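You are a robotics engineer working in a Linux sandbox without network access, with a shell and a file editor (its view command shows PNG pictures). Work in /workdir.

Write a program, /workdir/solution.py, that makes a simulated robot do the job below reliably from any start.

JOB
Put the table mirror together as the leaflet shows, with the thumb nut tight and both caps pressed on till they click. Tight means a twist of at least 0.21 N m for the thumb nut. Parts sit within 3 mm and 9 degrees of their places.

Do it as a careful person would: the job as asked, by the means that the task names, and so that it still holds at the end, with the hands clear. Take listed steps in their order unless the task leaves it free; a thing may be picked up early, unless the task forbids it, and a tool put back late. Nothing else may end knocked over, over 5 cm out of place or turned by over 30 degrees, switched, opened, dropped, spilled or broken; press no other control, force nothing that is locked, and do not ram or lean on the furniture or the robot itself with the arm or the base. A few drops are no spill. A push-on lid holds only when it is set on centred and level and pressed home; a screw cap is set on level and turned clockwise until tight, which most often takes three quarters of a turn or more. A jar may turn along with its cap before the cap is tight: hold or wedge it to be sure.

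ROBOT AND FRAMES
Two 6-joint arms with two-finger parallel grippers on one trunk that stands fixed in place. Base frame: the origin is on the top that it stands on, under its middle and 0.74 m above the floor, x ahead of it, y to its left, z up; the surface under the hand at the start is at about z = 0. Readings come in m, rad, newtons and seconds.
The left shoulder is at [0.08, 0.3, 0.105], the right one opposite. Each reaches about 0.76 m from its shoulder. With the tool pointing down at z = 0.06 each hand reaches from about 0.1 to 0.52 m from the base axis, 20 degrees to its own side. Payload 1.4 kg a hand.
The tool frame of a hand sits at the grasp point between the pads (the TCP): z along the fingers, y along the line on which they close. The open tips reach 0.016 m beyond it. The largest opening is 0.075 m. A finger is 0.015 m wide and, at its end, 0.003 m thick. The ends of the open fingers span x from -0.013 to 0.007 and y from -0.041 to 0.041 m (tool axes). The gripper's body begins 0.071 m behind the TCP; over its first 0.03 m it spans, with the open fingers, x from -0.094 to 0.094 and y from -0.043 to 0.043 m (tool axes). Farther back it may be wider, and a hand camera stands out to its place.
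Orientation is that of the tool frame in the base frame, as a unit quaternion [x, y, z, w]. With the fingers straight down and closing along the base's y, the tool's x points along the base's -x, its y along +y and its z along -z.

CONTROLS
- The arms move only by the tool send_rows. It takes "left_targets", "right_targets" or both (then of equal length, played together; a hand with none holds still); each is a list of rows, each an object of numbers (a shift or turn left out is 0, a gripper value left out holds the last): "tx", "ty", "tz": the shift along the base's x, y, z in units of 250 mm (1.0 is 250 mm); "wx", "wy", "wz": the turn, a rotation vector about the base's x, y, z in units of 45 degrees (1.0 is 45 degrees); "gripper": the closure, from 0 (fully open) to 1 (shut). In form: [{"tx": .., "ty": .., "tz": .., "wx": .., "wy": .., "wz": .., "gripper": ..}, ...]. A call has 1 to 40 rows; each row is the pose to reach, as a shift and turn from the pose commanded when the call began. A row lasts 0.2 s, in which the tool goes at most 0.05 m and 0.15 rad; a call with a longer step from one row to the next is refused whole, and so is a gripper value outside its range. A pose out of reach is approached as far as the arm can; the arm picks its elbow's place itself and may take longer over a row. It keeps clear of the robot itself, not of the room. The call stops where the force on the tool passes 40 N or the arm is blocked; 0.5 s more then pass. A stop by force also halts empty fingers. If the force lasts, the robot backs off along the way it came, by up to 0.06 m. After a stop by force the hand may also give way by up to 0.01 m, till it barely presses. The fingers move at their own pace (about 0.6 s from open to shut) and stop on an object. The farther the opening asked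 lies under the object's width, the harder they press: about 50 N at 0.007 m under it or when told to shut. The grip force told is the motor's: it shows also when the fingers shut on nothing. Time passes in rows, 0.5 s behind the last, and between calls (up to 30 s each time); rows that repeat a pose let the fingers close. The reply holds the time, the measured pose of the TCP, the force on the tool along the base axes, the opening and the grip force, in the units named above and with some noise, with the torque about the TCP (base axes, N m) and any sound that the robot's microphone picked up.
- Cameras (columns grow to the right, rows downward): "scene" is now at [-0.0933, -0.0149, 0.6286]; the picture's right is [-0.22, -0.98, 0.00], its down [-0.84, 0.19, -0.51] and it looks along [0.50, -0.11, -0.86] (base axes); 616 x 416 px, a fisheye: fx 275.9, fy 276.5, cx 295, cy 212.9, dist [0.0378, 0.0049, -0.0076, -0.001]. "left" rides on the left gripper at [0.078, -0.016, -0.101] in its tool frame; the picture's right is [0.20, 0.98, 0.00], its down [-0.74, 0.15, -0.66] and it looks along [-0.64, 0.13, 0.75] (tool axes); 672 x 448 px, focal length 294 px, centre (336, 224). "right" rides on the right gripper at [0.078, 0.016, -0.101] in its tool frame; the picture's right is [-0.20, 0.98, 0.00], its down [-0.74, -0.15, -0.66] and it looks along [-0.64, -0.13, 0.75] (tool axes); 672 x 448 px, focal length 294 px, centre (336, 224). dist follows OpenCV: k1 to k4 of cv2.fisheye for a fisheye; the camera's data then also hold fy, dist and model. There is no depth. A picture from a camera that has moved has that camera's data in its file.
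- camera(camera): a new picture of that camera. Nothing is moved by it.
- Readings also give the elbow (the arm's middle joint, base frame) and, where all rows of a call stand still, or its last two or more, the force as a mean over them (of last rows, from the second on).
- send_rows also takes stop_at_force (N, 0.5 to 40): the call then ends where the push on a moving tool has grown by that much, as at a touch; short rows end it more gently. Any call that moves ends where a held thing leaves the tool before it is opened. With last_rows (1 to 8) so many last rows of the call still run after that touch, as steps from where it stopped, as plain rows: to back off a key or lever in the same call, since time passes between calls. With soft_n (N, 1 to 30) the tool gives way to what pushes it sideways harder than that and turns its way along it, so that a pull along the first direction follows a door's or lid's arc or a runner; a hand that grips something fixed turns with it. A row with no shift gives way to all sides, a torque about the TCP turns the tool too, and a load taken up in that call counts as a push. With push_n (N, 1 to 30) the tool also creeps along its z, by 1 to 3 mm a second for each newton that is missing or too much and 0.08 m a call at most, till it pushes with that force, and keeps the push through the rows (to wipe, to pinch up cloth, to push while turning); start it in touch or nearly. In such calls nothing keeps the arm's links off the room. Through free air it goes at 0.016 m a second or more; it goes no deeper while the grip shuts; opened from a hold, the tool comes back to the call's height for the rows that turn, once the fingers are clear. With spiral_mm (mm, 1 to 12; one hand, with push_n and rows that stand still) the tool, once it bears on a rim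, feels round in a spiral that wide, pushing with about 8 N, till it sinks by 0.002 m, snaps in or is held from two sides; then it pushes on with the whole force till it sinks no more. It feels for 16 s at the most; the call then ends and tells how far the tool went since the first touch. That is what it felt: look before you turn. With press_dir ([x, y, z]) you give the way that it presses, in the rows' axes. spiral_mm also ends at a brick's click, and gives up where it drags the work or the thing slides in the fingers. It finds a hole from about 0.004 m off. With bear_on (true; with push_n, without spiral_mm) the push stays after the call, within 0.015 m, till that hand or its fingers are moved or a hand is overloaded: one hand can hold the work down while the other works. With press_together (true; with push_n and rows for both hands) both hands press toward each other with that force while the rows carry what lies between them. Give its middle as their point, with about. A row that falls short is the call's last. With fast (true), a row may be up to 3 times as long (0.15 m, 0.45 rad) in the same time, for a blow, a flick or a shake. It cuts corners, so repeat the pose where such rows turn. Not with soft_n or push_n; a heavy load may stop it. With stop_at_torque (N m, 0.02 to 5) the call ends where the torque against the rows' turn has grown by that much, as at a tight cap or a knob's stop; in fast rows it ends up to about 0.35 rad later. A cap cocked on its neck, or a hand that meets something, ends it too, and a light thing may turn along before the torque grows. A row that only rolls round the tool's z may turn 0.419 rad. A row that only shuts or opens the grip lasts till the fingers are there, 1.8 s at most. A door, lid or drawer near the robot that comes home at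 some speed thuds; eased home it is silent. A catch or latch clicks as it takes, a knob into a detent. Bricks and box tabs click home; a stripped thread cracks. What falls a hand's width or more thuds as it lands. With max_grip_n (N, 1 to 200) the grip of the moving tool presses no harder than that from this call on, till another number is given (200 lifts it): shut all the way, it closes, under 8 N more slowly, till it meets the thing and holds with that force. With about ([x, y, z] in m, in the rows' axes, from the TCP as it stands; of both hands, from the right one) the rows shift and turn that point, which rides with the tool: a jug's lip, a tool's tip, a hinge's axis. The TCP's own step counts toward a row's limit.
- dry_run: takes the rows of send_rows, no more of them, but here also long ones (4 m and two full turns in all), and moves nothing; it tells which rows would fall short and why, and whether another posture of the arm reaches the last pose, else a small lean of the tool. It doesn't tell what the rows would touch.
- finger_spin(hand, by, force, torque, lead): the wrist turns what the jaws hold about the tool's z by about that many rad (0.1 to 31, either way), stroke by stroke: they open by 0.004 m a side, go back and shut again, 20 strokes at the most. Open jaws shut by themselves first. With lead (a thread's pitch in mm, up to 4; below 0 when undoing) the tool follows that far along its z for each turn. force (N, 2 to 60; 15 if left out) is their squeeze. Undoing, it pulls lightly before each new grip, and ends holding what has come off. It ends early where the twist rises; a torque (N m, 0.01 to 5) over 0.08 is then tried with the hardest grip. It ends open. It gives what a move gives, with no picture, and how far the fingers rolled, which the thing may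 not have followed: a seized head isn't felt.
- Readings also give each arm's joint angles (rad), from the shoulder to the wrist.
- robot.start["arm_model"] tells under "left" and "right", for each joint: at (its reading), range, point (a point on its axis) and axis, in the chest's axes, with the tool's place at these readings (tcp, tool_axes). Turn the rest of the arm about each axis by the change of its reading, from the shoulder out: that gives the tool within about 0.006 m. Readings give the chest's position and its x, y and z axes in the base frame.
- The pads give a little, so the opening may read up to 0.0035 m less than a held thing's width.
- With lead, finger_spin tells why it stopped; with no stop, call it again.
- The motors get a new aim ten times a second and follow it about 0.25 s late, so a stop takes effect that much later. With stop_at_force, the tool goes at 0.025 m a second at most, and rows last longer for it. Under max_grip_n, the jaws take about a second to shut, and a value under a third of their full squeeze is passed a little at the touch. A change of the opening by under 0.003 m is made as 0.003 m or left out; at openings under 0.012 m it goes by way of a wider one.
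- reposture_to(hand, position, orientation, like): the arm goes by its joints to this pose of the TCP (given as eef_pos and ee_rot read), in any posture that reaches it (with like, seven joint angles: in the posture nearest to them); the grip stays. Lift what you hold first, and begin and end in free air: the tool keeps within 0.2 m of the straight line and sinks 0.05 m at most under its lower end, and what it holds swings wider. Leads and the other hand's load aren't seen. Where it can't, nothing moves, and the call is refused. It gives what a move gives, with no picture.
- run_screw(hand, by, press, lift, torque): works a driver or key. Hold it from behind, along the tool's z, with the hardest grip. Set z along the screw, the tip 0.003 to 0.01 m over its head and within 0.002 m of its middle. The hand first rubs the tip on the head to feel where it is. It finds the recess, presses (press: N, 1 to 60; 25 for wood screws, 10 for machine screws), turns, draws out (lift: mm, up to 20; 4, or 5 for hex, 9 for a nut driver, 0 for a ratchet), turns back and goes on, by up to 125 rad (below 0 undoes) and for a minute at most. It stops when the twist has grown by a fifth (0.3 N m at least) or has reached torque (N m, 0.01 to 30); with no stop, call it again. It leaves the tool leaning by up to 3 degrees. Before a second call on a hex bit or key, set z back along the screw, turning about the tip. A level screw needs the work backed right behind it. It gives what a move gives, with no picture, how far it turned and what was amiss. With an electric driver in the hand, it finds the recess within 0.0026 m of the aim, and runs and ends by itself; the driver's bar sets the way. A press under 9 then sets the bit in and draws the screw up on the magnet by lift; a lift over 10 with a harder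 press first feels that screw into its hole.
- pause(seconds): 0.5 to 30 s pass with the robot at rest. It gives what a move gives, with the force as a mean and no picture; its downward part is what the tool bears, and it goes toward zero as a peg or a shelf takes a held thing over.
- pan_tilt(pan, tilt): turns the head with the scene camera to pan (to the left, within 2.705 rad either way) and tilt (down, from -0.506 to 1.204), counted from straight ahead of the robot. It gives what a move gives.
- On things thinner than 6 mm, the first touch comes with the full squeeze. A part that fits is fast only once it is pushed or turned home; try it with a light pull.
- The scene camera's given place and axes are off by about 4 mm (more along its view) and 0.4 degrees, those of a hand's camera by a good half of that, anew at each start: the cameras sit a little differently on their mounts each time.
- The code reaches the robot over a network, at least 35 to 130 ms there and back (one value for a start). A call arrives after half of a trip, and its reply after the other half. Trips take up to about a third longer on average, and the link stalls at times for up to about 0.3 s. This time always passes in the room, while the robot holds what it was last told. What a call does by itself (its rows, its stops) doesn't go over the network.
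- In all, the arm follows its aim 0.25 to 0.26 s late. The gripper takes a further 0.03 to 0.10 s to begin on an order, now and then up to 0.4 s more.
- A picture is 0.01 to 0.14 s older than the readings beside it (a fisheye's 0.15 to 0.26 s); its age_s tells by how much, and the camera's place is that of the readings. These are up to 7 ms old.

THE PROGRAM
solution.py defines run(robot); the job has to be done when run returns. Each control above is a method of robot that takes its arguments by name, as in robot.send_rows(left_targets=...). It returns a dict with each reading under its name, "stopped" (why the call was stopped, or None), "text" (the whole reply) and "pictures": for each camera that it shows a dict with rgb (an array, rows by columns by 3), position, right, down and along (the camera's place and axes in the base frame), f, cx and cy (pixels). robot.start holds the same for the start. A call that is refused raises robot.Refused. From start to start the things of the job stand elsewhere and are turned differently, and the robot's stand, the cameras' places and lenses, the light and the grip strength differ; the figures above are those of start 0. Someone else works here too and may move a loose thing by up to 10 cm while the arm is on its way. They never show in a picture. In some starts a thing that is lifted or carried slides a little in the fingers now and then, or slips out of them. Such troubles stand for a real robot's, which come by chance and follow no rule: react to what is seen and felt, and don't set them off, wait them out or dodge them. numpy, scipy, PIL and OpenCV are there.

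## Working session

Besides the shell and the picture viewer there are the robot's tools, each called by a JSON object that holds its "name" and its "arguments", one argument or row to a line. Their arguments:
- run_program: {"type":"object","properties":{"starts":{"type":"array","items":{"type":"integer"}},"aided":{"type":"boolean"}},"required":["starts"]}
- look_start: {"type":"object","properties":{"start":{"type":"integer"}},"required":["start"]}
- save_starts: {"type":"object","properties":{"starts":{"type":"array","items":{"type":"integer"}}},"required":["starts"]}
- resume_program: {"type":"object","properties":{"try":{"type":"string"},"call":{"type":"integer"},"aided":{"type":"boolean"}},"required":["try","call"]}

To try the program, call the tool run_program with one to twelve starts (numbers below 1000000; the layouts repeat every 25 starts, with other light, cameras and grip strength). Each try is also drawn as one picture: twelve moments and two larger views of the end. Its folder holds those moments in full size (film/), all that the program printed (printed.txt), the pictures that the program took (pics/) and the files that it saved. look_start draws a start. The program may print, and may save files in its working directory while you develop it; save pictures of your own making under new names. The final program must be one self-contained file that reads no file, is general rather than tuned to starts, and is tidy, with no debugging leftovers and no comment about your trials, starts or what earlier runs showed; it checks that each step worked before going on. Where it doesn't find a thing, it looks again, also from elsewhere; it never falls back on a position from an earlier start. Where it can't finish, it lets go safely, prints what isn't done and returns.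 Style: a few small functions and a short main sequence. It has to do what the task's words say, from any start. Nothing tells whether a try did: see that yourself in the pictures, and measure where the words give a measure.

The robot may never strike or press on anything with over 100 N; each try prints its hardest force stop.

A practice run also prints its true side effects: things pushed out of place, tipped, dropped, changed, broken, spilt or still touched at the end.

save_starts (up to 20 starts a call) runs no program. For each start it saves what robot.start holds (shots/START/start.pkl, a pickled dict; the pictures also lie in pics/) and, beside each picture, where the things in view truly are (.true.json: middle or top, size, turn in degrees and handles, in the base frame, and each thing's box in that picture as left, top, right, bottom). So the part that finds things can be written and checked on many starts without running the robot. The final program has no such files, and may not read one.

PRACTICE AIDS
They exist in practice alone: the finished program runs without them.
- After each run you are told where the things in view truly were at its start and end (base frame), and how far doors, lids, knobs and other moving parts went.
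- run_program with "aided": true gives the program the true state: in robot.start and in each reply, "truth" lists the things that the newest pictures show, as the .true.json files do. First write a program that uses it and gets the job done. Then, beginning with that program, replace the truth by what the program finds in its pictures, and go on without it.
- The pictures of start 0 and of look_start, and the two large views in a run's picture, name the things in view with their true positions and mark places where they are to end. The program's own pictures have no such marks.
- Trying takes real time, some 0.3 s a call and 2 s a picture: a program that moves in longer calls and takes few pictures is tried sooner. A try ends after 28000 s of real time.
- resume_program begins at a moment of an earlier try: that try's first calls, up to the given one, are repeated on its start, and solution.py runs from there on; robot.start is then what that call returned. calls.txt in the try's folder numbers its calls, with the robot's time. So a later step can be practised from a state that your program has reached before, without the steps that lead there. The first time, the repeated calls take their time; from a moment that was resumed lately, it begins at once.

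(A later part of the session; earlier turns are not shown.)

```bash
cd /workdir && wc -l src/*.py && cat src/a_frames.py src/b_shapes.py src/c_arm.py
```

```text
    89 src/a_frames.py
   226 src/b_shapes.py
    80 src/c_arm.py
    90 src/d_belief.py
   236 src/e_vision.py
    77 src/f_hand.py
   307 src/g_world.py
   280 src/h_plan.py
   251 src/i_search.py
   365 src/j_skills.py
    73 src/k_main.py
  2074 total
"""Puts the table mirror together as its leaflet shows.

The parts are found by colour and then measured by fitting their edges to the pictures. One Kalman
filter holds the parts' poses together with the errors of the arms and cameras, so that a held part
can be steered onto its seat. Lengths are in metres, except where a shape or table says millimetres.
"""
import collections
import functools
import itertools
import re

import cv2
import numpy as np
from scipy.spatial import ConvexHull
from scipy.spatial.distance import cdist
from scipy.spatial.transform import Rotation

MM, DEG = 1e-3, np.pi / 180
X, Y, Z = np.eye(3)
SIDES = ("left", "right")
inv, norm = np.linalg.inv, np.linalg.norm


class Trouble(Exception):
    """A step did not work out."""


# ---------------------------------------------------------------- frames

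def frame(shift=(0, 0, 0), turn=(0, 0, 0)):
    """4 x 4 pose(s) from shift(s) and rotation vector(s)."""
    shift, turn = np.broadcast_arrays(np.asarray(shift, float), np.asarray(turn, float))
    pose = np.zeros(shift.shape[:-1] + (4, 4))
    pose[..., :3, :3] = Rotation.from_rotvec(turn.reshape(-1, 3).copy()).as_matrix().reshape(shift.shape + (3,))
    pose[..., :3, 3], pose[..., 3, 3] = shift, 1
    return pose


def spin(angle, axis=Z):
    return frame(turn=np.multiply.outer(angle, axis))


def from_axes(origin, axes):
    return frame(origin, Rotation.from_matrix(np.transpose(axes)).as_rotvec())


def camera_pose(picture):
    return from_axes(picture["position"], [picture["right"], picture["down"], picture["along"]])


def unframe(pose):
    """Shift and rotation vector of a pose, as six numbers."""
    return np.r_[pose[:3, 3], Rotation.from_matrix(pose[:3, :3]).as_rotvec()]


def carry(pose, points):
    """Points moved by a pose, or by each of a stack of poses."""
    return points @ np.swapaxes(pose[..., :3, :3], -1, -2) + pose[..., None, :3, 3]


def level(pose):
    """The room's axes at a pose's origin, as seen from that pose."""
    return inv(pose) @ frame(pose[:3, 3])


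def line(start, end, pace):
    """Poses from just after the start to the end, at most this far apart."""
    step = unframe(inv(start) @ end)
    shares = np.linspace(0, 1, 2 + int(max(norm(step[:3]) / pace, norm(step[3:]) / 0.13)))[1:, None]
    return start @ frame(shares * step[:3], shares * step[3:])


def adjoint(pose):
    """Turns a small motion given in the pose's own frame into one in the outer frame."""
    turn = pose[:3, :3]
    return np.block([[turn, np.cross(pose[:3, 3], turn.T).T], [np.zeros((3, 3)), turn]])


def covariance(sigma, along):
    """The covariance of a small motion whose standard deviations refer to the axes of a pose."""
    effect = adjoint(along) * sigma
    return effect @ effect.T


def spread(shift_mm, turn_deg):
    """Six standard deviations from one or three for the shift and one or three for the turn."""
    return np.r_[np.ones(3) * shift_mm * MM, np.ones(3) * turn_deg * DEG]


# ---------------------------------------------------------------- shapes (millimetres)

def square(a, b, z, x=0, y=0):
    return np.array([[x + a, y + b, z], [x - a, y + b, z], [x - a, y - b, z], [x + a, y - b, z]], float)


def ring(a, z, corners=12, b=None):
    angle = np.arange(corners) * 2 * np.pi / corners
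    return np.c_[a * np.cos(angle), (b or a) * np.sin(angle), np.full(corners, z)]


def skin(corners, spacing):
    """Points about this far apart all over the convex hull of the corners."""
    points = []
    for a, b, c in corners[ConvexHull(corners).simplices]:
        steps = np.linspace(0, 1, int(max(norm(b - a), norm(c - a), norm(c - b)) / spacing) + 2)
        s, t = np.meshgrid(steps, steps)
        points.append((a + s[..., None] * (b - a) + t[..., None] * (c - a))[s + t < 1.001])
    points = np.vstack([corners] + points)
    return points[np.unique(np.round(points / spacing), axis=0, return_index=True)[1]]


class Shape:
    """Edges to look for in pictures, and convex solids that hide things and stand in the way."""

    def __init__(self, colour=None, symmetry=2):
        self.colour, self.symmetry = colour, symmetry
        self.edges, self.faces = np.zeros((0, 2, 3)), np.zeros((0, 2, 3))
        self.painted, self.stress = np.zeros(0, bool), np.zeros(0)
        self.solids, self.points, self.paint = [], np.zeros((0, 3)), np.zeros((0, 3))

    def hull(self):
        corners = self.paint[ConvexHull(self.paint.round(4), qhull_options="QJ").vertices]
        return corners[::len(corners) // 60 + 1]

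    @property
    def radius(self):
        return norm(self.paint[:, :2], axis=1).max()

    @property
    def grain(self):
        """How finely the thing's place is searched."""
        return max(4 * MM, self.radius / 12)

    def lines(self, starts, ends, faces=0, painted=True):
        """Edges; one with the normals of two faces shows only where it is the outline."""
        edges = np.stack([starts, ends], 1) * MM
        self.edges = np.r_[self.edges, edges]
        self.faces = np.r_[self.faces, np.zeros_like(edges) + faces]
        self.painted, self.stress = np.r_[self.painted, [painted] * len(edges)], np.r_[self.stress, [0] * len(edges)]
        return self

    def stressed(self, corners, stress):
        """A loop that counts so much toward telling the thing, though it is not its outline."""
        self.loop(corners).stress[-len(corners):] = stress
        return self

    def loop(self, corners, faces=0, painted=True):
        return self.lines(corners, np.roll(corners, -1, 0), faces, painted)

    def solid(self, corners, painted=True):
        corners = np.reshape(corners, (-1, 3)) * MM
        planes = np.unique(ConvexHull(corners).equations.round(6), axis=0)
        self.solids.append((planes, corners))
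        points = skin(corners, 3 * MM)
        self.points = np.r_[self.points, points]
        self.paint = np.r_[self.paint, points] if painted else self.paint
        return self

    def loft(self, loops, rounded=False, rims=None, solid=True, painted=True):
        """A body through a stack of loops; of a rounded one, only the listed rims are sharp."""
        loops = np.array(loops, float)
        sides = np.cross(np.roll(loops[:-1], -1, 1) - loops[:-1], loops[1:] - loops[:-1])
        lid = np.cross(loops[0], np.roll(loops[0], -1, 0)).sum(0) + 0 * sides[:1]
        normals = np.r_[-lid, sides, lid]
        for k, loop in enumerate(loops):
            self.loop(loop, 0 if rims is None or k in rims else np.stack(normals[k:k + 2], 1), painted)
            if k:
                self.lines(loops[k - 1], loop, np.stack([np.roll(normals[k], 1, 0), normals[k]], 1) * rounded, painted)
        return self.solid(loops, painted) if solid else self

    def box(self, a, b, bottom, top, x=0, y=0, painted=True):
        return self.loft([square(a, b, bottom, x, y), square(a, b, top, x, y)], painted=painted)


def foot_shape():
    profile = (0.985, 0), (1, 7.2), (0.985, 9.2), (0.6, 13.8), (0.1, 15.7)
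    shape = Shape("orange").loft([ring(71.3 * k, z, 48, 55 * k) for k, z in profile], True, [0])
    shape.loft([ring(5, 15.7, 16), ring(5, 64.5, 16)], True, painted=False)
    shape.box(3.6, 3.6, 64.5, 74.5, painted=False)
    return shape.loft([ring(2.9, 74.5), ring(2.9, 86), ring(1.9, 87)], True, [], painted=False)


def crossbar_shape():
    shape = Shape("orange").box(68.5, 11.5, 0, 9.5).loop(square(3.8, 3.8, 9.5))
    for x in (-80, 80):
        shape.box(11.5, 11.5, 0, 31.5, x).loop(square(8.6, 8.6, 31.5, x))
    return shape


def nut_shape():
    """The nut's sides mirror the table, so it is told by its ends and its hole."""
    shape = Shape("grey", 12).loft([ring(15, 3), ring(15, 15)], True).loft([ring(8, 0), ring(8, 3)], True, painted=False)
    shape.stress[12:24] = 1
    shape.paint = shape.paint[abs(shape.paint[:, 2] - 9 * MM) > 4.5 * MM]
    return shape.stressed(ring(3, 15), 6).stressed(ring(3, 0), 6)


def fork(shape, x, length, width, bottom, floor, top):
    """Adds an upright with a bevelled slot along x."""
    prong = np.array([(width, bottom), (width, top), (4.8, top), (3.3, top - 1.5), (3.3, floor)])
    ends = x - length, x + length
    shape.loft([np.c_[np.full(10, end), np.r_[prong, prong[::-1] * [-1, 1]]] for end in ends], solid=False)
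    for sign in (-1, 1):
        shape.solid([np.c_[np.full(5, end), prong * [sign, 1]] for end in ends])
    return shape.solid([square(length, width, z, x) for z in (bottom, floor)])


def mirror_shape():
    def circle(radius, y):
        return ring(radius, y, 48)[:, [0, 2, 1]]
    shape = Shape("orange")
    shape.loft([circle(66.3, -6.3), circle(67.3, -5.3), circle(67.3, 5.3), circle(66.3, 6.3)], True, [])
    shape.paint = shape.paint[norm(shape.paint[:, ::2], axis=1) > 61 * MM]
    tab = np.array([(3, 4), (2, 5), (-2, 5), (-3, 4), (-3, -4), (-2, -5), (2, -5), (3, -4)])
    for sign in (-1, 1):
        shape.loop(circle(60, 6.3 * sign)).loft([np.c_[np.full(8, x * sign), tab] for x in (71, 87)], painted=False)
        shape.solid([ring(6, x * sign)[:, ::-1] for x in (66, 70)], painted=False)
    return shape


def holder_shape():
    shape = Shape("wood").box(60, 22, 0, 7)
    for x in (-33, 33):
        shape.box(13.5, 13.5, 7, 25.5, x)
    return shape


def rack_shape():
    shape = Shape("wood").box(100, 22, 0, 7)
    for x in (-80, 80):
        fork(shape, x, 6, 8.7, 7, 75, 86)
    return shape


def leaflet_shape():
    front = np.array([[210.4, -96.3, 4.9], [210.4, 54.3, 265.2], [-210.4, 54.3, 265.2], [-210.4, -96.3, 4.9]])
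    shape = Shape("paper", 1).loop(front).solid(np.r_[front, square(210.4, 96, 0)])
    shape.paint = shape.paint[shape.paint @ [0, -0.866, 0.5] > 83 * MM]
    return shape


SHAPES = {
    "foot": foot_shape(),
    "column": Shape("cream", 12).loft([ring(13.2, 0), ring(13.2, 50)], True).loop(ring(5.5, 50)),
    "crossbar": crossbar_shape(),
    "nut": nut_shape(),
    "post": fork(Shape("cream"), 0, 8, 8, 0, 80, 102),
    "mirror": mirror_shape(),
    "cap": Shape("orange", 4).loft([square(11.4, 11.4, 0), square(11.4, 11.4, 13.5), square(8.35, 8.35, 18)])
    .loop(square(8.5, 8.5, 0)),
    "holder": holder_shape(),
    "rack": rack_shape(),
    "leaflet": leaflet_shape(),
}

# Sections of a finger from its tip to its root: z, x of its two edges, thickness.
FINGER = np.array([(14.7, -3, 6.7, 2.2), (8, -11.4, 7, 3.3), (-10, -24.4, 7, 6.5), (-22, -33, 7, 10.9),
                   (-50, -64, 7, 22.6), (-71, -94, 10, 27), (-88, -94, 10, 27)])
FINGER_LOOPS = np.array([[(a, 0, z), (b, 0, z), (b, t, z), (a, t, z)] for z, a, b, t in FINGER])
OPEN = 74.9 * MM


def finger_shape():
    """One finger with its pad in the plane y = 0."""
    shape = Shape()
    for k in range(len(FINGER) - 1):
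        shape.solid(FINGER_LOOPS[k:k + 2])
    return shape


def open_hand_shape():
    """The outline of the open fingers, which tells where the hand's camera truly sits."""
    shape = Shape()
    for line in ([(7, 22.6, -50), (7, 10.9, -22), (7, 6.5, -10), (7, 3.1, 9)],
                 [(6.7, 2.2, 14), (6.7, 0.2, 14)], [(4, 0, 14.7), (-3, 0, 14.7)],
                 [(-11.4, 0, 8), (-24.4, 0, -10), (-38.5, 0, -30)]):
        for sign in (-1, 1):
            corners = (np.array(line) + Y * OPEN / MM / 2) * [1, sign, 1]
            shape.lines(corners[:-1], corners[1:])
    return shape


SHAPES.update(finger=finger_shape(), hand=open_hand_shape(),
              palm=Shape().box(52, 43, -101, -69, -42),
              stand=Shape().box(37, 105, 0, 12, 57, 297).box(37, 105, 0, 12, 57, -297)
              .solid([ring(58, 0), ring(58, 35), ring(45, 70)]))


def kind(name):
    return name.split()[0]


def shape_of(name):
    return SHAPES[kind(name)]


def turns(name):
    """The turns about its upright axis that leave a thing looking the same."""
    return spin(np.arange(shape_of(name).symmetry) * 2 * np.pi / shape_of(name).symmetry)


def resting(name, tip=0, yaw=0):
    """Pose of a thing that touches the table round the origin, tipped by so many degrees toward a direction."""
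    turn = spin(tip * DEG, spin(yaw * DEG)[:3, 1])
    points = carry(turn, shape_of(name).points)
    return frame(-np.r_[(points.min(0) + points.max(0))[:2] / 2, points[:, 2].min()]) @ turn


def turned_like(pose, model, name):
    """The pose, turned as nearly like the model as the thing's symmetry allows."""
    poses = pose @ turns(name)
    return poses[np.argmax(poses[:, :3, 0] @ model[:3, 0])]


# ---------------------------------------------------------------- arm

class Linkage:
    """Forward and inverse kinematics of one arm, for single postures or stacks of them."""

    SQUARE = np.array([0, 0, 1, 1, 1, 0]) * np.pi / 2  # upper arm upright, tool straight down

    def __init__(self, start, side):
        model = start["arm_model"][side]
        self.used = [j for j, axis in enumerate(model["axis"]) if any(axis)]
        self.zero, self.limits, pivots, axes = (
            np.array(model[key], float)[self.used] for key in ("at", "range", "point", "axis"))
        self.pivots, self.axes = pivots + start["chest position"], axes / norm(axes, axis=1)[:, None]
        self.start_tool = from_axes(np.add(model["tcp"], start["chest position"]), model["tool_axes"])
        links = self.links(self.SQUARE)
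        self.pivots = carry(links, self.pivots[:, None])[:, 0]
        self.pivots[:, 1] = self.pivots[0, 1]
        self.pivots[4:] = self.pivots[5, 0], self.pivots[0, 1], self.pivots[4, 2]
        self.axes = np.round(links[:, :3, :3] @ self.axes[..., None])[..., 0]
        self.tool = frame((links[5] @ self.start_tool)[:3, 3], np.pi * Y)
        self.zero, self.drag = self.SQUARE, np.ones(6)
        self.limits[2, 0] = 0.35  # a little short of the stretched elbow

    def links(self, q):
        """How each link has moved from where it is in the square posture."""
        links = frame(turn=self.axes * (q - self.zero)[..., None])
        links[..., :3, 3] = self.pivots - (links[..., :3, :3] @ self.pivots[..., None])[..., 0]
        for j in range(1, 6):
            links[..., j, :, :] = links[..., j - 1, :, :] @ links[..., j, :, :]
        return links

    def forward(self, q):
        return self.links(q)[..., 5, :, :] @ self.tool

    def inverse(self, tool):
        """Joint angles for tool pose(s); beyond reach they lie outside the joints' ranges."""
        moved = tool @ inv(self.tool)
        wrist = carry(moved, self.pivots[5:])[..., 0, :] - self.pivots[0]
        heading = np.arctan2(wrist[..., 1], wrist[..., 0])
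        m = spin(-heading) @ moved
        pitch = np.arctan2(m[..., 0, 2], m[..., 2, 2])
        in_plane = (self.pivots - self.pivots[0]) @ [1j, 0, 1]
        upper, fore, drop = np.diff(in_plane[1:5])
        span = wrist[..., 2] + 1j * norm(wrist[..., :2], axis=-1) - drop * np.exp(1j * pitch) - in_plane[1]
        cosine = (abs(span) ** 2 - abs(upper) ** 2 - abs(fore) ** 2) / (2 * abs(upper * fore))
        elbow = np.arccos(np.clip(cosine, -1, 1)) - np.angle(fore / upper)
        shoulder = np.angle(span / (upper + fore * np.exp(1j * elbow)))
        angles = np.stack([heading, shoulder, elbow, pitch - shoulder - elbow,
                           np.arcsin(np.clip(-m[..., 1, 2], -1, 1)), np.arctan2(m[..., 1, 0], m[..., 1, 1])], -1)
        return self.zero + angles * self.axes.sum(1)

    def leeway(self, q):
        return np.minimum(q - self.limits[:, 0], self.limits[:, 1] - q).min(-1)

    def jacobian(self, q):
        """Motion of the tool, in its own frame, for a turn of each joint."""
        links = inv(self.forward(q)) @ self.links(q)
        axes = (links[:, :3, :3] @ self.axes[..., None])[..., 0]
        return np.c_[np.cross(carry(links, self.pivots[:, None])[:, 0], axes), axes].T

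    def gravity(self, q):
        """Torque of the arm's own weight about each joint."""
        links, p = self.links(q), self.pivots
        centres = np.array([p[0], (p[1] + p[2]) / 2, (p[2] + p[3]) / 2, p[3], p[4], p[5] - [0.009, 0, 0.076]])
        weights = 9.81 * np.array([0, 1.5, 1, 0.45, 0.4, 0.7])[:, None]
        centres, pivots = (carry(links, x[:, None])[..., 0, :] for x in (centres, p))
        arms = np.flip(np.cumsum(np.flip(weights * centres, -2), -2), -2) - np.cumsum(weights[::-1], 0)[::-1] * pivots
        return ((links[..., :3, :3] @ self.axes[..., None])[..., 0] * np.cross(arms, -Z)).sum(-1)

    def give(self, q, force):
        """How far beyond a posture the joints must aim for the pads to push down with this force."""
        push = self.forward(q)[2, :3] * -force
        return self.jacobian(q).T @ np.r_[push, np.cross(Z * 8 * MM, push)] / [80, 80, 80, 10, 10, 10]

    def friction(self, q):
        """How far each joint trails its aim."""
        load = np.array([0, 2, 1.5, 8, 0, 0]) * abs(self.gravity(q))
        return self.drag * (np.array([5, 5, 6, 9, 10, 10]) + load) * 1e-3
```

```bash
cd /workdir && cat src/d_belief.py src/e_vision.py
```

```text
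# ---------------------------------------------------------------- what is where

class Belief:
    """Kalman filter over a tree of frames and the joints' error terms, six numbers each."""

    def __init__(self):
        self.value, self.parent, self.rows, self.arms = {}, {}, {}, {}
        self.cov = np.zeros((0, 0))

    def define(self, name, value, sigma, parent=None):
        """Enters a frame or term anew, with nothing known of it but this."""
        if name not in self.rows:
            self.rows[name] = slice(len(self.cov), len(self.cov) + 6)
            self.cov = np.pad(self.cov, (0, 6))
        self.value[name], self.parent[name] = value, parent
        self.cov[self.rows[name]] = self.cov[:, self.rows[name]] = 0
        self.loosen(name, sigma)

    def saved(self):
        return dict(self.value), self.cov.copy()

    def loosen(self, name, sigma, along=np.eye(4)):
        """Allows for an unseen motion of a frame, about and along the axes of a pose within it."""
        self.cov[self.rows[name], self.rows[name]] += covariance(sigma, along)

    def fade(self, name, kept, sigma, home=np.eye(4)):
        """Lets a frame drift toward a new random pose within its play."""
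        self.value[name] = home @ frame(*np.split(unframe(inv(home) @ self.value[name]) * kept, 2))
        self.cov[self.rows[name]] *= kept
        self.cov[:, self.rows[name]] *= kept
        self.loosen(name, sigma * np.sqrt(1 - kept ** 2))

    def locate(self, name):
        """Pose of a frame in the room, and how it depends on the filter's state."""
        if name is None:
            return np.eye(4), np.zeros((6, len(self.cov)))
        pose, jacobian = self.locate(self.parent[name])
        if name in self.arms:
            arm = self.arms[name]
            q = arm.q + arm.bend(arm.q)
            tool = arm.forward(q)
            pose, jacobian, joints = pose @ tool, adjoint(inv(tool)) @ jacobian, arm.jacobian(q)
            for term, factor in arm.terms(arm.q):
                jacobian[:, self.rows[term]] += joints * factor
        jacobian = adjoint(inv(self.value[name])) @ jacobian
        jacobian[:, self.rows[name]] += np.eye(6)
        return pose @ self.value[name], jacobian

    def pose(self, name):
        return self.locate(name)[0]

    def relate(self, origin, name):
        """Pose of one frame as seen from another, and how it depends on the state."""
        (a, by_a), (b, by_b) = self.locate(origin), self.locate(name)
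        return inv(a) @ b, by_b - adjoint(inv(b) @ a) @ by_a

    def doubt(self, origin, name):
        jacobian = self.relate(origin, name)[1]
        return jacobian @ self.cov @ jacobian.T + 1e-12 * np.eye(6)

    def settle(self, origin, name, pose, information):
        """Takes in a measurement, given the most likely relative pose that follows from it."""
        gain = self.cov @ self.relate(origin, name)[1].T
        doubt = self.doubt(origin, name)
        for _ in range(3):
            change = gain @ np.linalg.solve(doubt, unframe(inv(self.relate(origin, name)[0]) @ pose))
            for key, rows in self.rows.items():
                value, step = self.value[key], change[rows]
                self.value[key] = value + step if value.ndim == 1 else value @ frame(step[:3], step[3:])
        self.cov -= gain @ np.linalg.solve(np.eye(6) + information @ doubt, information) @ gain.T
        self.cov = (self.cov + self.cov.T) / 2

    def insist(self, origin, name, pose, sigma, along=np.eye(4)):
        """Takes in that one frame has this pose as seen from another."""
        now, doubt, noise = self.relate(origin, name)[0], self.doubt(origin, name), covariance(sigma, along)
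        step = doubt @ np.linalg.solve(doubt + noise, unframe(inv(now) @ pose))
        self.settle(origin, name, now @ frame(step[:3], step[3:]), inv(noise))

    def lineage(self, name):
        """A frame and all those that it rides on."""
        return [] if name is None else [name] + self.lineage(self.parent[name])

    def attach(self, name, parent):
        """From now on the frame rides with another parent."""
        pose, jacobian = self.relate(parent, name)
        change = np.eye(len(self.cov))
        change[self.rows[name]] = jacobian
        self.value[name], self.parent[name], self.cov = pose, parent, change @ self.cov @ change.T


# ---------------------------------------------------------------- pictures

# Warmth is log(red / blue) less that of the table: none of a class, full from, full up to, none again.
WARMTH = {"orange": (0.4, 0.8, 9, 10), "wood": (0.3, 0.6, 1.1, 1.5), "cream": (0.06, 0.2, 0.5, 0.7),
          "paper": (0.19, 0.28, 1.5, 2), "grey": (0.02, 0.1, 0.3, 0.45), "metal": (-0.2, -0.1, 0.25, 0.4),
          "table": (-0.25, -0.15, 0.08, 0.18)}
DARK = 45  # no edge can be asked for where the picture is darker than this
COMPASS = ring(1, 0)[:, :2]
BALL = np.vstack([ring(np.cos(angle), np.sin(angle)) for angle in np.linspace(-1.2, 1.2, 5)])
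# Of the points on a thing's rim: the share that lies on an edge, and their count. Evidence counts all its edges.
Fit = collections.namedtuple("Fit", "pose information share count evidence")


def blocked(solids, pose, points, margin):
    """Which of the camera's sight lines to these points pass through one of the solids."""
    back = inv(pose)
    eye, points, hit = back[:3, 3], carry(back, points), np.zeros(len(points), bool)
    rays = (points - eye) / norm(points - eye, axis=1)[:, None]
    for planes, corners in solids:
        middle = corners.mean(0)
        near = ~hit & (norm(np.cross(rays, middle - eye), axis=1) < norm(corners - middle, axis=1).max() + 2 * MM)
        if near.any():
            a = planes[:, :3] @ eye + planes[:, 3] - margin
            b = points[near] @ planes[:, :3].T + planes[:, 3] - margin
            crossing = a / np.where(a == b, 1e-12, a - b)
            enter = np.where((a > 0) & (b <= 0), crossing, 0).max(1)
            leave = np.where((a <= 0) & (b > 0), crossing, 1).min(1)
            hit[near] = (enter < leave) & ~((a > 0) & (b > 0)).any(1)
    return hit


def read(image, pixels):
    """The image's values at these places."""
    flat = pixels.reshape(-1, 2).astype(np.float32)
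    grid = np.pad(flat, ((0, 1024 - len(flat) % 1024), (0, 0))).reshape(-1, 1024, 2)
    values = cv2.remap(image, grid, None, cv2.INTER_LINEAR, borderMode=cv2.BORDER_REPLICATE)
    return values.reshape((-1,) + image.shape[2:])[:len(flat)].reshape(pixels.shape[:-1] + image.shape[2:])


class View:
    """One picture. Points and poses are given in its camera's frame."""

    def __init__(self, camera, picture):
        self.camera, self.dist = camera, picture.get("dist")
        self.rgb = picture["rgb"].astype(np.float32)
        self.focal = np.array([picture["f"], picture.get("fy", picture["f"])])
        self.centre = np.array([picture["cx"], picture["cy"]]) - 0.5
        self.smooth = cv2.GaussianBlur(self.rgb, (0, 0), 0.7)
        self.warmth = np.log((self.smooth[..., 0] + 4) / (self.smooth[..., 2] + 4))
        self.things, self.balls, self.slopes, self.colours, self.fits = {}, np.zeros((0, 4)), {}, {}, {}

    def grain(self):
        """How much the colour changes from pixel to pixel where there is no edge."""
        return np.median(norm(self.slope(np.mgrid[9:600:9, 9:400:9].T, X[:2], 0.6)[0], axis=-1))

    def project(self, points):
        radius = norm(points[..., :2], axis=-1, keepdims=True) + 1e-9
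        angle = np.minimum(np.arctan2(radius, points[..., 2:]), 1.45)
        bent = np.tan(angle) if self.dist is None else angle * np.polyval([*self.dist[::-1], 1], angle ** 2)
        return points[..., :2] / radius * bent * self.focal + self.centre

    def inside(self, pixels):
        return ((pixels > 3) & (pixels < np.array(self.rgb.shape[1::-1]) - 4)).all(-1)

    def likeness(self, colour):
        if colour not in self.colours:
            self.colours[colour] = np.interp(self.warmth, WARMTH[colour], [0, 1, 1, 0]).astype(np.float32)
        return self.colours[colour]

    def slope(self, pixels, normals, blur):
        """The colour's change across and along edges with these normals."""
        if blur not in self.slopes:
            image = cv2.GaussianBlur(self.rgb, (0, 0), blur)
            self.slopes[blur] = [cv2.Sobel(image, cv2.CV_32F, k, 1 - k) / 8 for k in (1, 0)]
        gx, gy = (read(image, pixels) for image in self.slopes[blur])
        nx, ny = normals[..., :1], normals[..., 1:]
        return gx * nx + gy * ny, gx * ny - gy * nx

    def visible(self, points, name=None, pose=None):
        """Which points show, with the named thing at this pose and all else where it is believed."""
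        shows = self.inside(self.project(points)) & (points[:, 2] > 0.03)
        length = norm(points, axis=1)[:, None]
        along = np.clip(points / length @ self.balls[:, :3].T, 0, length)
        shows &= (norm(self.balls[:, :3], axis=1) ** 2 - along * (2 * points / length @ self.balls[:, :3].T - along)
                  > self.balls[:, 3] ** 2).all(1)
        for other, place in self.things.items():
            if other != name and shows.any():
                shows[shows] = ~blocked(shape_of(other).solids, place, points[shows], 0.3 * MM)
        if name is not None and shows.any():
            shows[shows] = ~blocked(shape_of(name).solids, pose, points[shows], -0.2 * MM)
        return shows

    def presence(self, name, pose=None):
        """How much of what should show of a thing has its colour; 1 if hardly any of it should show."""
        shape, pose = shape_of(name), self.things[name] if pose is None else pose
        points = carry(pose, shape.paint[::len(shape.paint) // 300 + 1])
        points = points[self.visible(points, name, pose)]
        return read(self.likeness(shape.colour), self.project(points)).mean() if len(points) > 15 else 1

    def cover(self):
        """Where the robot and the known things fill the picture."""
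        cover = np.pad(np.zeros_like(self.warmth)[1:-1, 1:-1], 1, constant_values=1)
        hulls = [carry(pose, corners) for name, pose in self.things.items() for _, corners in shape_of(name).solids]
        hulls = [(hull[::len(hull) // 12 + 1, None] + hull).reshape(-1, 3) / 2 if len(hull) < 20 else hull for hull in hulls]
        for points in hulls + [ball[:3] + ball[3] * BALL for ball in self.balls]:
            if points[:, 2].max() > 0.02:
                cv2.fillConvexPoly(cover, cv2.convexHull(np.int32(self.project(points[points[:, 2] > 0.02]).round())), 1)
        return cover

    def rater(self, name):
        """Gives a function that tells how much the picture looks like a thing at a pose, shifted in many ways."""
        shape, cover = shape_of(name), self.cover()
        like = self.likeness({"grey": "metal"}.get(shape.colour, shape.colour))
        inner = like * (1 - cover) + 0.3 * cover
        outer = np.maximum(self.likeness("table"), 0.8 * (1 - like))
        paint = shape.paint[np.random.default_rng(0).integers(len(shape.paint), size=60)]

        def rate(pose, shifts):
            rating, live = np.zeros(len(shifts)), np.arange(len(shifts))
            for count in (3, 10, 60):
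                pixels = self.project(shifts[live, None] + carry(pose, paint[:count]))
                filled = read(inner, pixels).mean(1)
                live, pixels, filled = (values[filled > 0.4] for values in (live, pixels, filled))
            colour = np.median(read(self.smooth, pixels), axis=1)[:, None, None]
            pixels = self.project(shifts[live, None] + carry(pose, shape.hull))
            gap = np.maximum(2.5, shape.grain * self.focal[0] / norm(shifts[live] + pose[:3, 3], axis=1))
            rim = np.take_along_axis(pixels, np.argmax(pixels @ COMPASS.T, 1)[..., None], 1) + COMPASS * gap[:, None, None]
            sides = np.roll(rim, -1, 1) - rim
            rim, length = rim[:, :, None] + sides[:, :, None] * [[0.15], [0.5], [0.85]], norm(sides, axis=-1)
            contrast = np.clip(abs(np.log((colour + 8) / (read(self.smooth, rim) + 8))).max(-1) / 0.12, 0, 1)
            apart = np.where(read(cover, rim) > 0.5, 0.6, read(outer, rim) * contrast).mean(-1)
            rating[live] = filled * ((apart * length).sum(1) / length.sum(1)) ** 2
            return rating

        return rate

    def outline(self, name, pose):
        """Points on a thing's visible edges, their normals in the picture, which are its rim, and how much each tells."""
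        shape = shape_of(name)
        facing = np.einsum("eij,ej->ei", shape.faces, inv(pose)[:3, 3] - shape.edges[:, 0])
        ends = self.project(carry(pose, shape.edges))
        length = np.minimum(norm(ends[:, 1] - ends[:, 0], axis=1), 400) * (facing.prod(1) <= 0)
        total = np.cumsum(length)
        marks = np.arange(0.5, total[-1], max(1.5, total[-1] / 1000))
        edge = np.searchsorted(total, marks)
        run = shape.edges[edge, 1] - shape.edges[edge, 0]
        points = shape.edges[edge, 1] - run * ((total[edge] - marks) / length[edge])[:, None]
        shows = np.flatnonzero(self.visible(carry(pose, points), name, pose))
        shows = shows[::len(shows) // 300 + 1]
        edge, run, points = edge[shows], run[shows], points[shows]
        seen = carry(pose, points)
        aside = np.cross(seen, run @ pose[:3, :3].T)
        aside *= (norm(seen, axis=1) / norm(aside, axis=1) / self.focal[0])[:, None]
        left, right = (blocked(shape.solids, pose, 3 * (seen + k * aside), 0) for k in (-1, 1))
        ahead = self.project(carry(pose, points + 1e-3 * run)) - self.project(seen)
        normals = ahead[:, ::-1] * [1, -1] / norm(ahead, axis=1)[:, None]
        outward = np.sum(normals * (self.project(seen + aside) - self.project(seen)), 1) * (0.5 - right)
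        rim = ~(left & right) & shape.painted[edge]
        for other, place in self.things.items():
            if other != name and shape.colour == shape_of(other).colour == "orange":
                rim &= ~blocked(shape_of(other).solids, place, 3 * seen, 0)
        return points, normals * np.where(outward < 0, -1, 1)[:, None], rim, rim + shape.stress[edge]

    def motion(self, points, pose):
        """Pixels of a thing's points, and how they move with a small motion of the thing."""
        pixels = self.project(carry(pose, points))
        nudged = self.project(carry(pose @ frame(np.eye(6, 3) * 1e-6, np.eye(6, 3, -3) * 1e-6), points))
        return pixels, np.moveaxis(nudged - pixels, 0, -1) * 1e6

    def align(self, group, pose, doubt):
        """Tries many poses, within the doubt, of a frame that carries a group of things.

        Gives the one that suits the picture best, how many pixels were in doubt, and roughly what it tells.
        """
        marks = []
        for name, place in group.items():
            points, normals, rim, _ = (part[::len(part) // 80 + 1] for part in self.outline(name, place))
            marks.append((carry(inv(pose) @ place, points), normals, rim, np.full(len(rim), kind(name))))
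        points, normals, rim, kinds = map(np.concatenate, zip(*marks))
        if rim.sum() < 8:
            return pose, 0, None
        motion, root, rng = self.motion(points, pose)[1], np.linalg.cholesky(doubt), np.random.default_rng(0)
        reach, best, share = np.median(norm(motion @ root, axis=(1, 2))), np.zeros((1, 6)), 1
        while reach * share > 1.5:
            blur, count = min(4, round(reach * share / 6 + 0.8)), int(np.clip(100 * reach * share, 500, 2000))
            tries = np.r_[best, best[rng.integers(len(best), size=count)] + 1.3 * share * rng.normal(size=(count, 6))]
            moved = self.project(carry(pose @ frame(*np.split(tries @ root.T, 2, 1)), points))
            across, along = (norm(part, axis=-1) for part in self.slope(moved, normals, blur))
            score = np.clip((across - along) * blur / 8, 0, 1)
            for name in set(kinds[rim]) - {"hand"}:
                like, own = self.likeness(SHAPES[name].colour), rim & (kinds == name)
                inner, outer = (read(like, moved[:, own] + normals[own] * k * (blur + 1)) for k in (-1, 1))
                score[:, own] += inner - outer / 2
            best, share = tries[np.argsort(0.004 * (tries ** 2).sum(1) - score.mean(1))[:6]], share * 0.5
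        rows = np.einsum("ni,nij->nj", normals, motion)
        return pose @ frame(*np.split(root @ best[0], 2)), reach, rows.T @ rows / len(rows) / 2 ** 2

    def nearest_edges(self, pixels, normals, reach):
        """Offsets to the likeliest edges along the normals, and how clear these are."""
        steps = np.arange(-reach - 0.5, reach + 0.51, 0.5)
        apart = pixels[:, None] - pixels
        beside = (norm(apart, axis=-1) < 5) & (abs((apart * normals).sum(-1)) < 0.8) & (normals @ normals.T > 0.85)
        across, along = (norm(np.tensordot(np.float32(beside / beside.sum(1)[:, None]), part, 1), axis=-1) for part in
                         self.slope(pixels[:, None] + steps[:, None] * normals[:, None], normals[:, None], 0.6))
        across = cv2.GaussianBlur(across, (3, 1), 0, borderType=cv2.BORDER_REPLICATE)
        before, here, after = across[:, :-2], across[:, 1:-1], across[:, 2:]
        peak = (here > before) & (here >= after) & (here > 2.2 * self.grain) & (along[:, 1:-1] < 0.6 * here)
        best = np.arange(len(pixels)), np.argmax(peak * np.sqrt(here) * np.exp(-1.4 * (steps[1:-1] / reach) ** 2), 1)
        finer = 0.25 * (before - after) / np.minimum(before - 2 * here + after, -1e-6)
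        return steps[1:-1][best[1]] + finer[best] * peak[best], (peak * np.minimum(here / 8, 1))[best]

    def fit(self, name, believed, doubt, start):
        """Fits a thing's edges to the picture, or gives None if hardly any of them should show."""
        pose, reach, _ = self.align({name: start}, start, doubt)
        drawn, (points, normals, rim, tells), first = pose, self.outline(name, pose), min(2 + reach / 2, 5)
        for reach in (first, first, 3, 2.5, 2, 2)[2 * (first < 3):]:
            if len(points) and abs(self.project(carry(pose, points)) - self.project(carry(drawn, points))).max() > 1.5:
                drawn, (points, normals, rim, tells) = pose, self.outline(name, pose)
            if np.count_nonzero(tells) < 12:
                return None
            pixels, motion = self.motion(points, pose)
            offset, clear = self.nearest_edges(pixels, normals, reach)
            sigma = np.hypot(0.3, 0.15 * MM * self.focal[0] / norm(carry(pose, points.mean(0)[None])))
            weight = clear / (1 + (offset / (0.25 * reach)) ** 2) / sigma ** 2 / (1 + len(points) / 20)
            rows = np.c_[np.einsum("ni,nij->nj", normals, motion), rim, offset]
            sums = rows.T @ (rows * weight[:, None])
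            sums -= np.outer(sums[6], sums[6]) / (sums[6, 6] + 0.25 ** -2)  # blur may swell or shrink the rim
            information, stiffness = sums[:6, :6], inv(doubt)
            step = np.linalg.solve(information + stiffness, sums[:6, 7] - stiffness @ unframe(inv(believed) @ pose))
            pose = pose @ frame(step[:3], step[3:])
        found = (clear > 0) * np.clip(2 - 1.6 * abs(offset - rows[:, :6] @ step), 0, 1)
        lit = (found > 0) | (np.max([read(self.smooth, pixels + k * normals) for k in (-2, 2)], (0, 2)) > DARK)
        return Fit(pose, information, found @ tells / (lit @ tells + 1e-9), sum(lit * tells > 0) + 1e-9, lit @ (found - 0.4))
```

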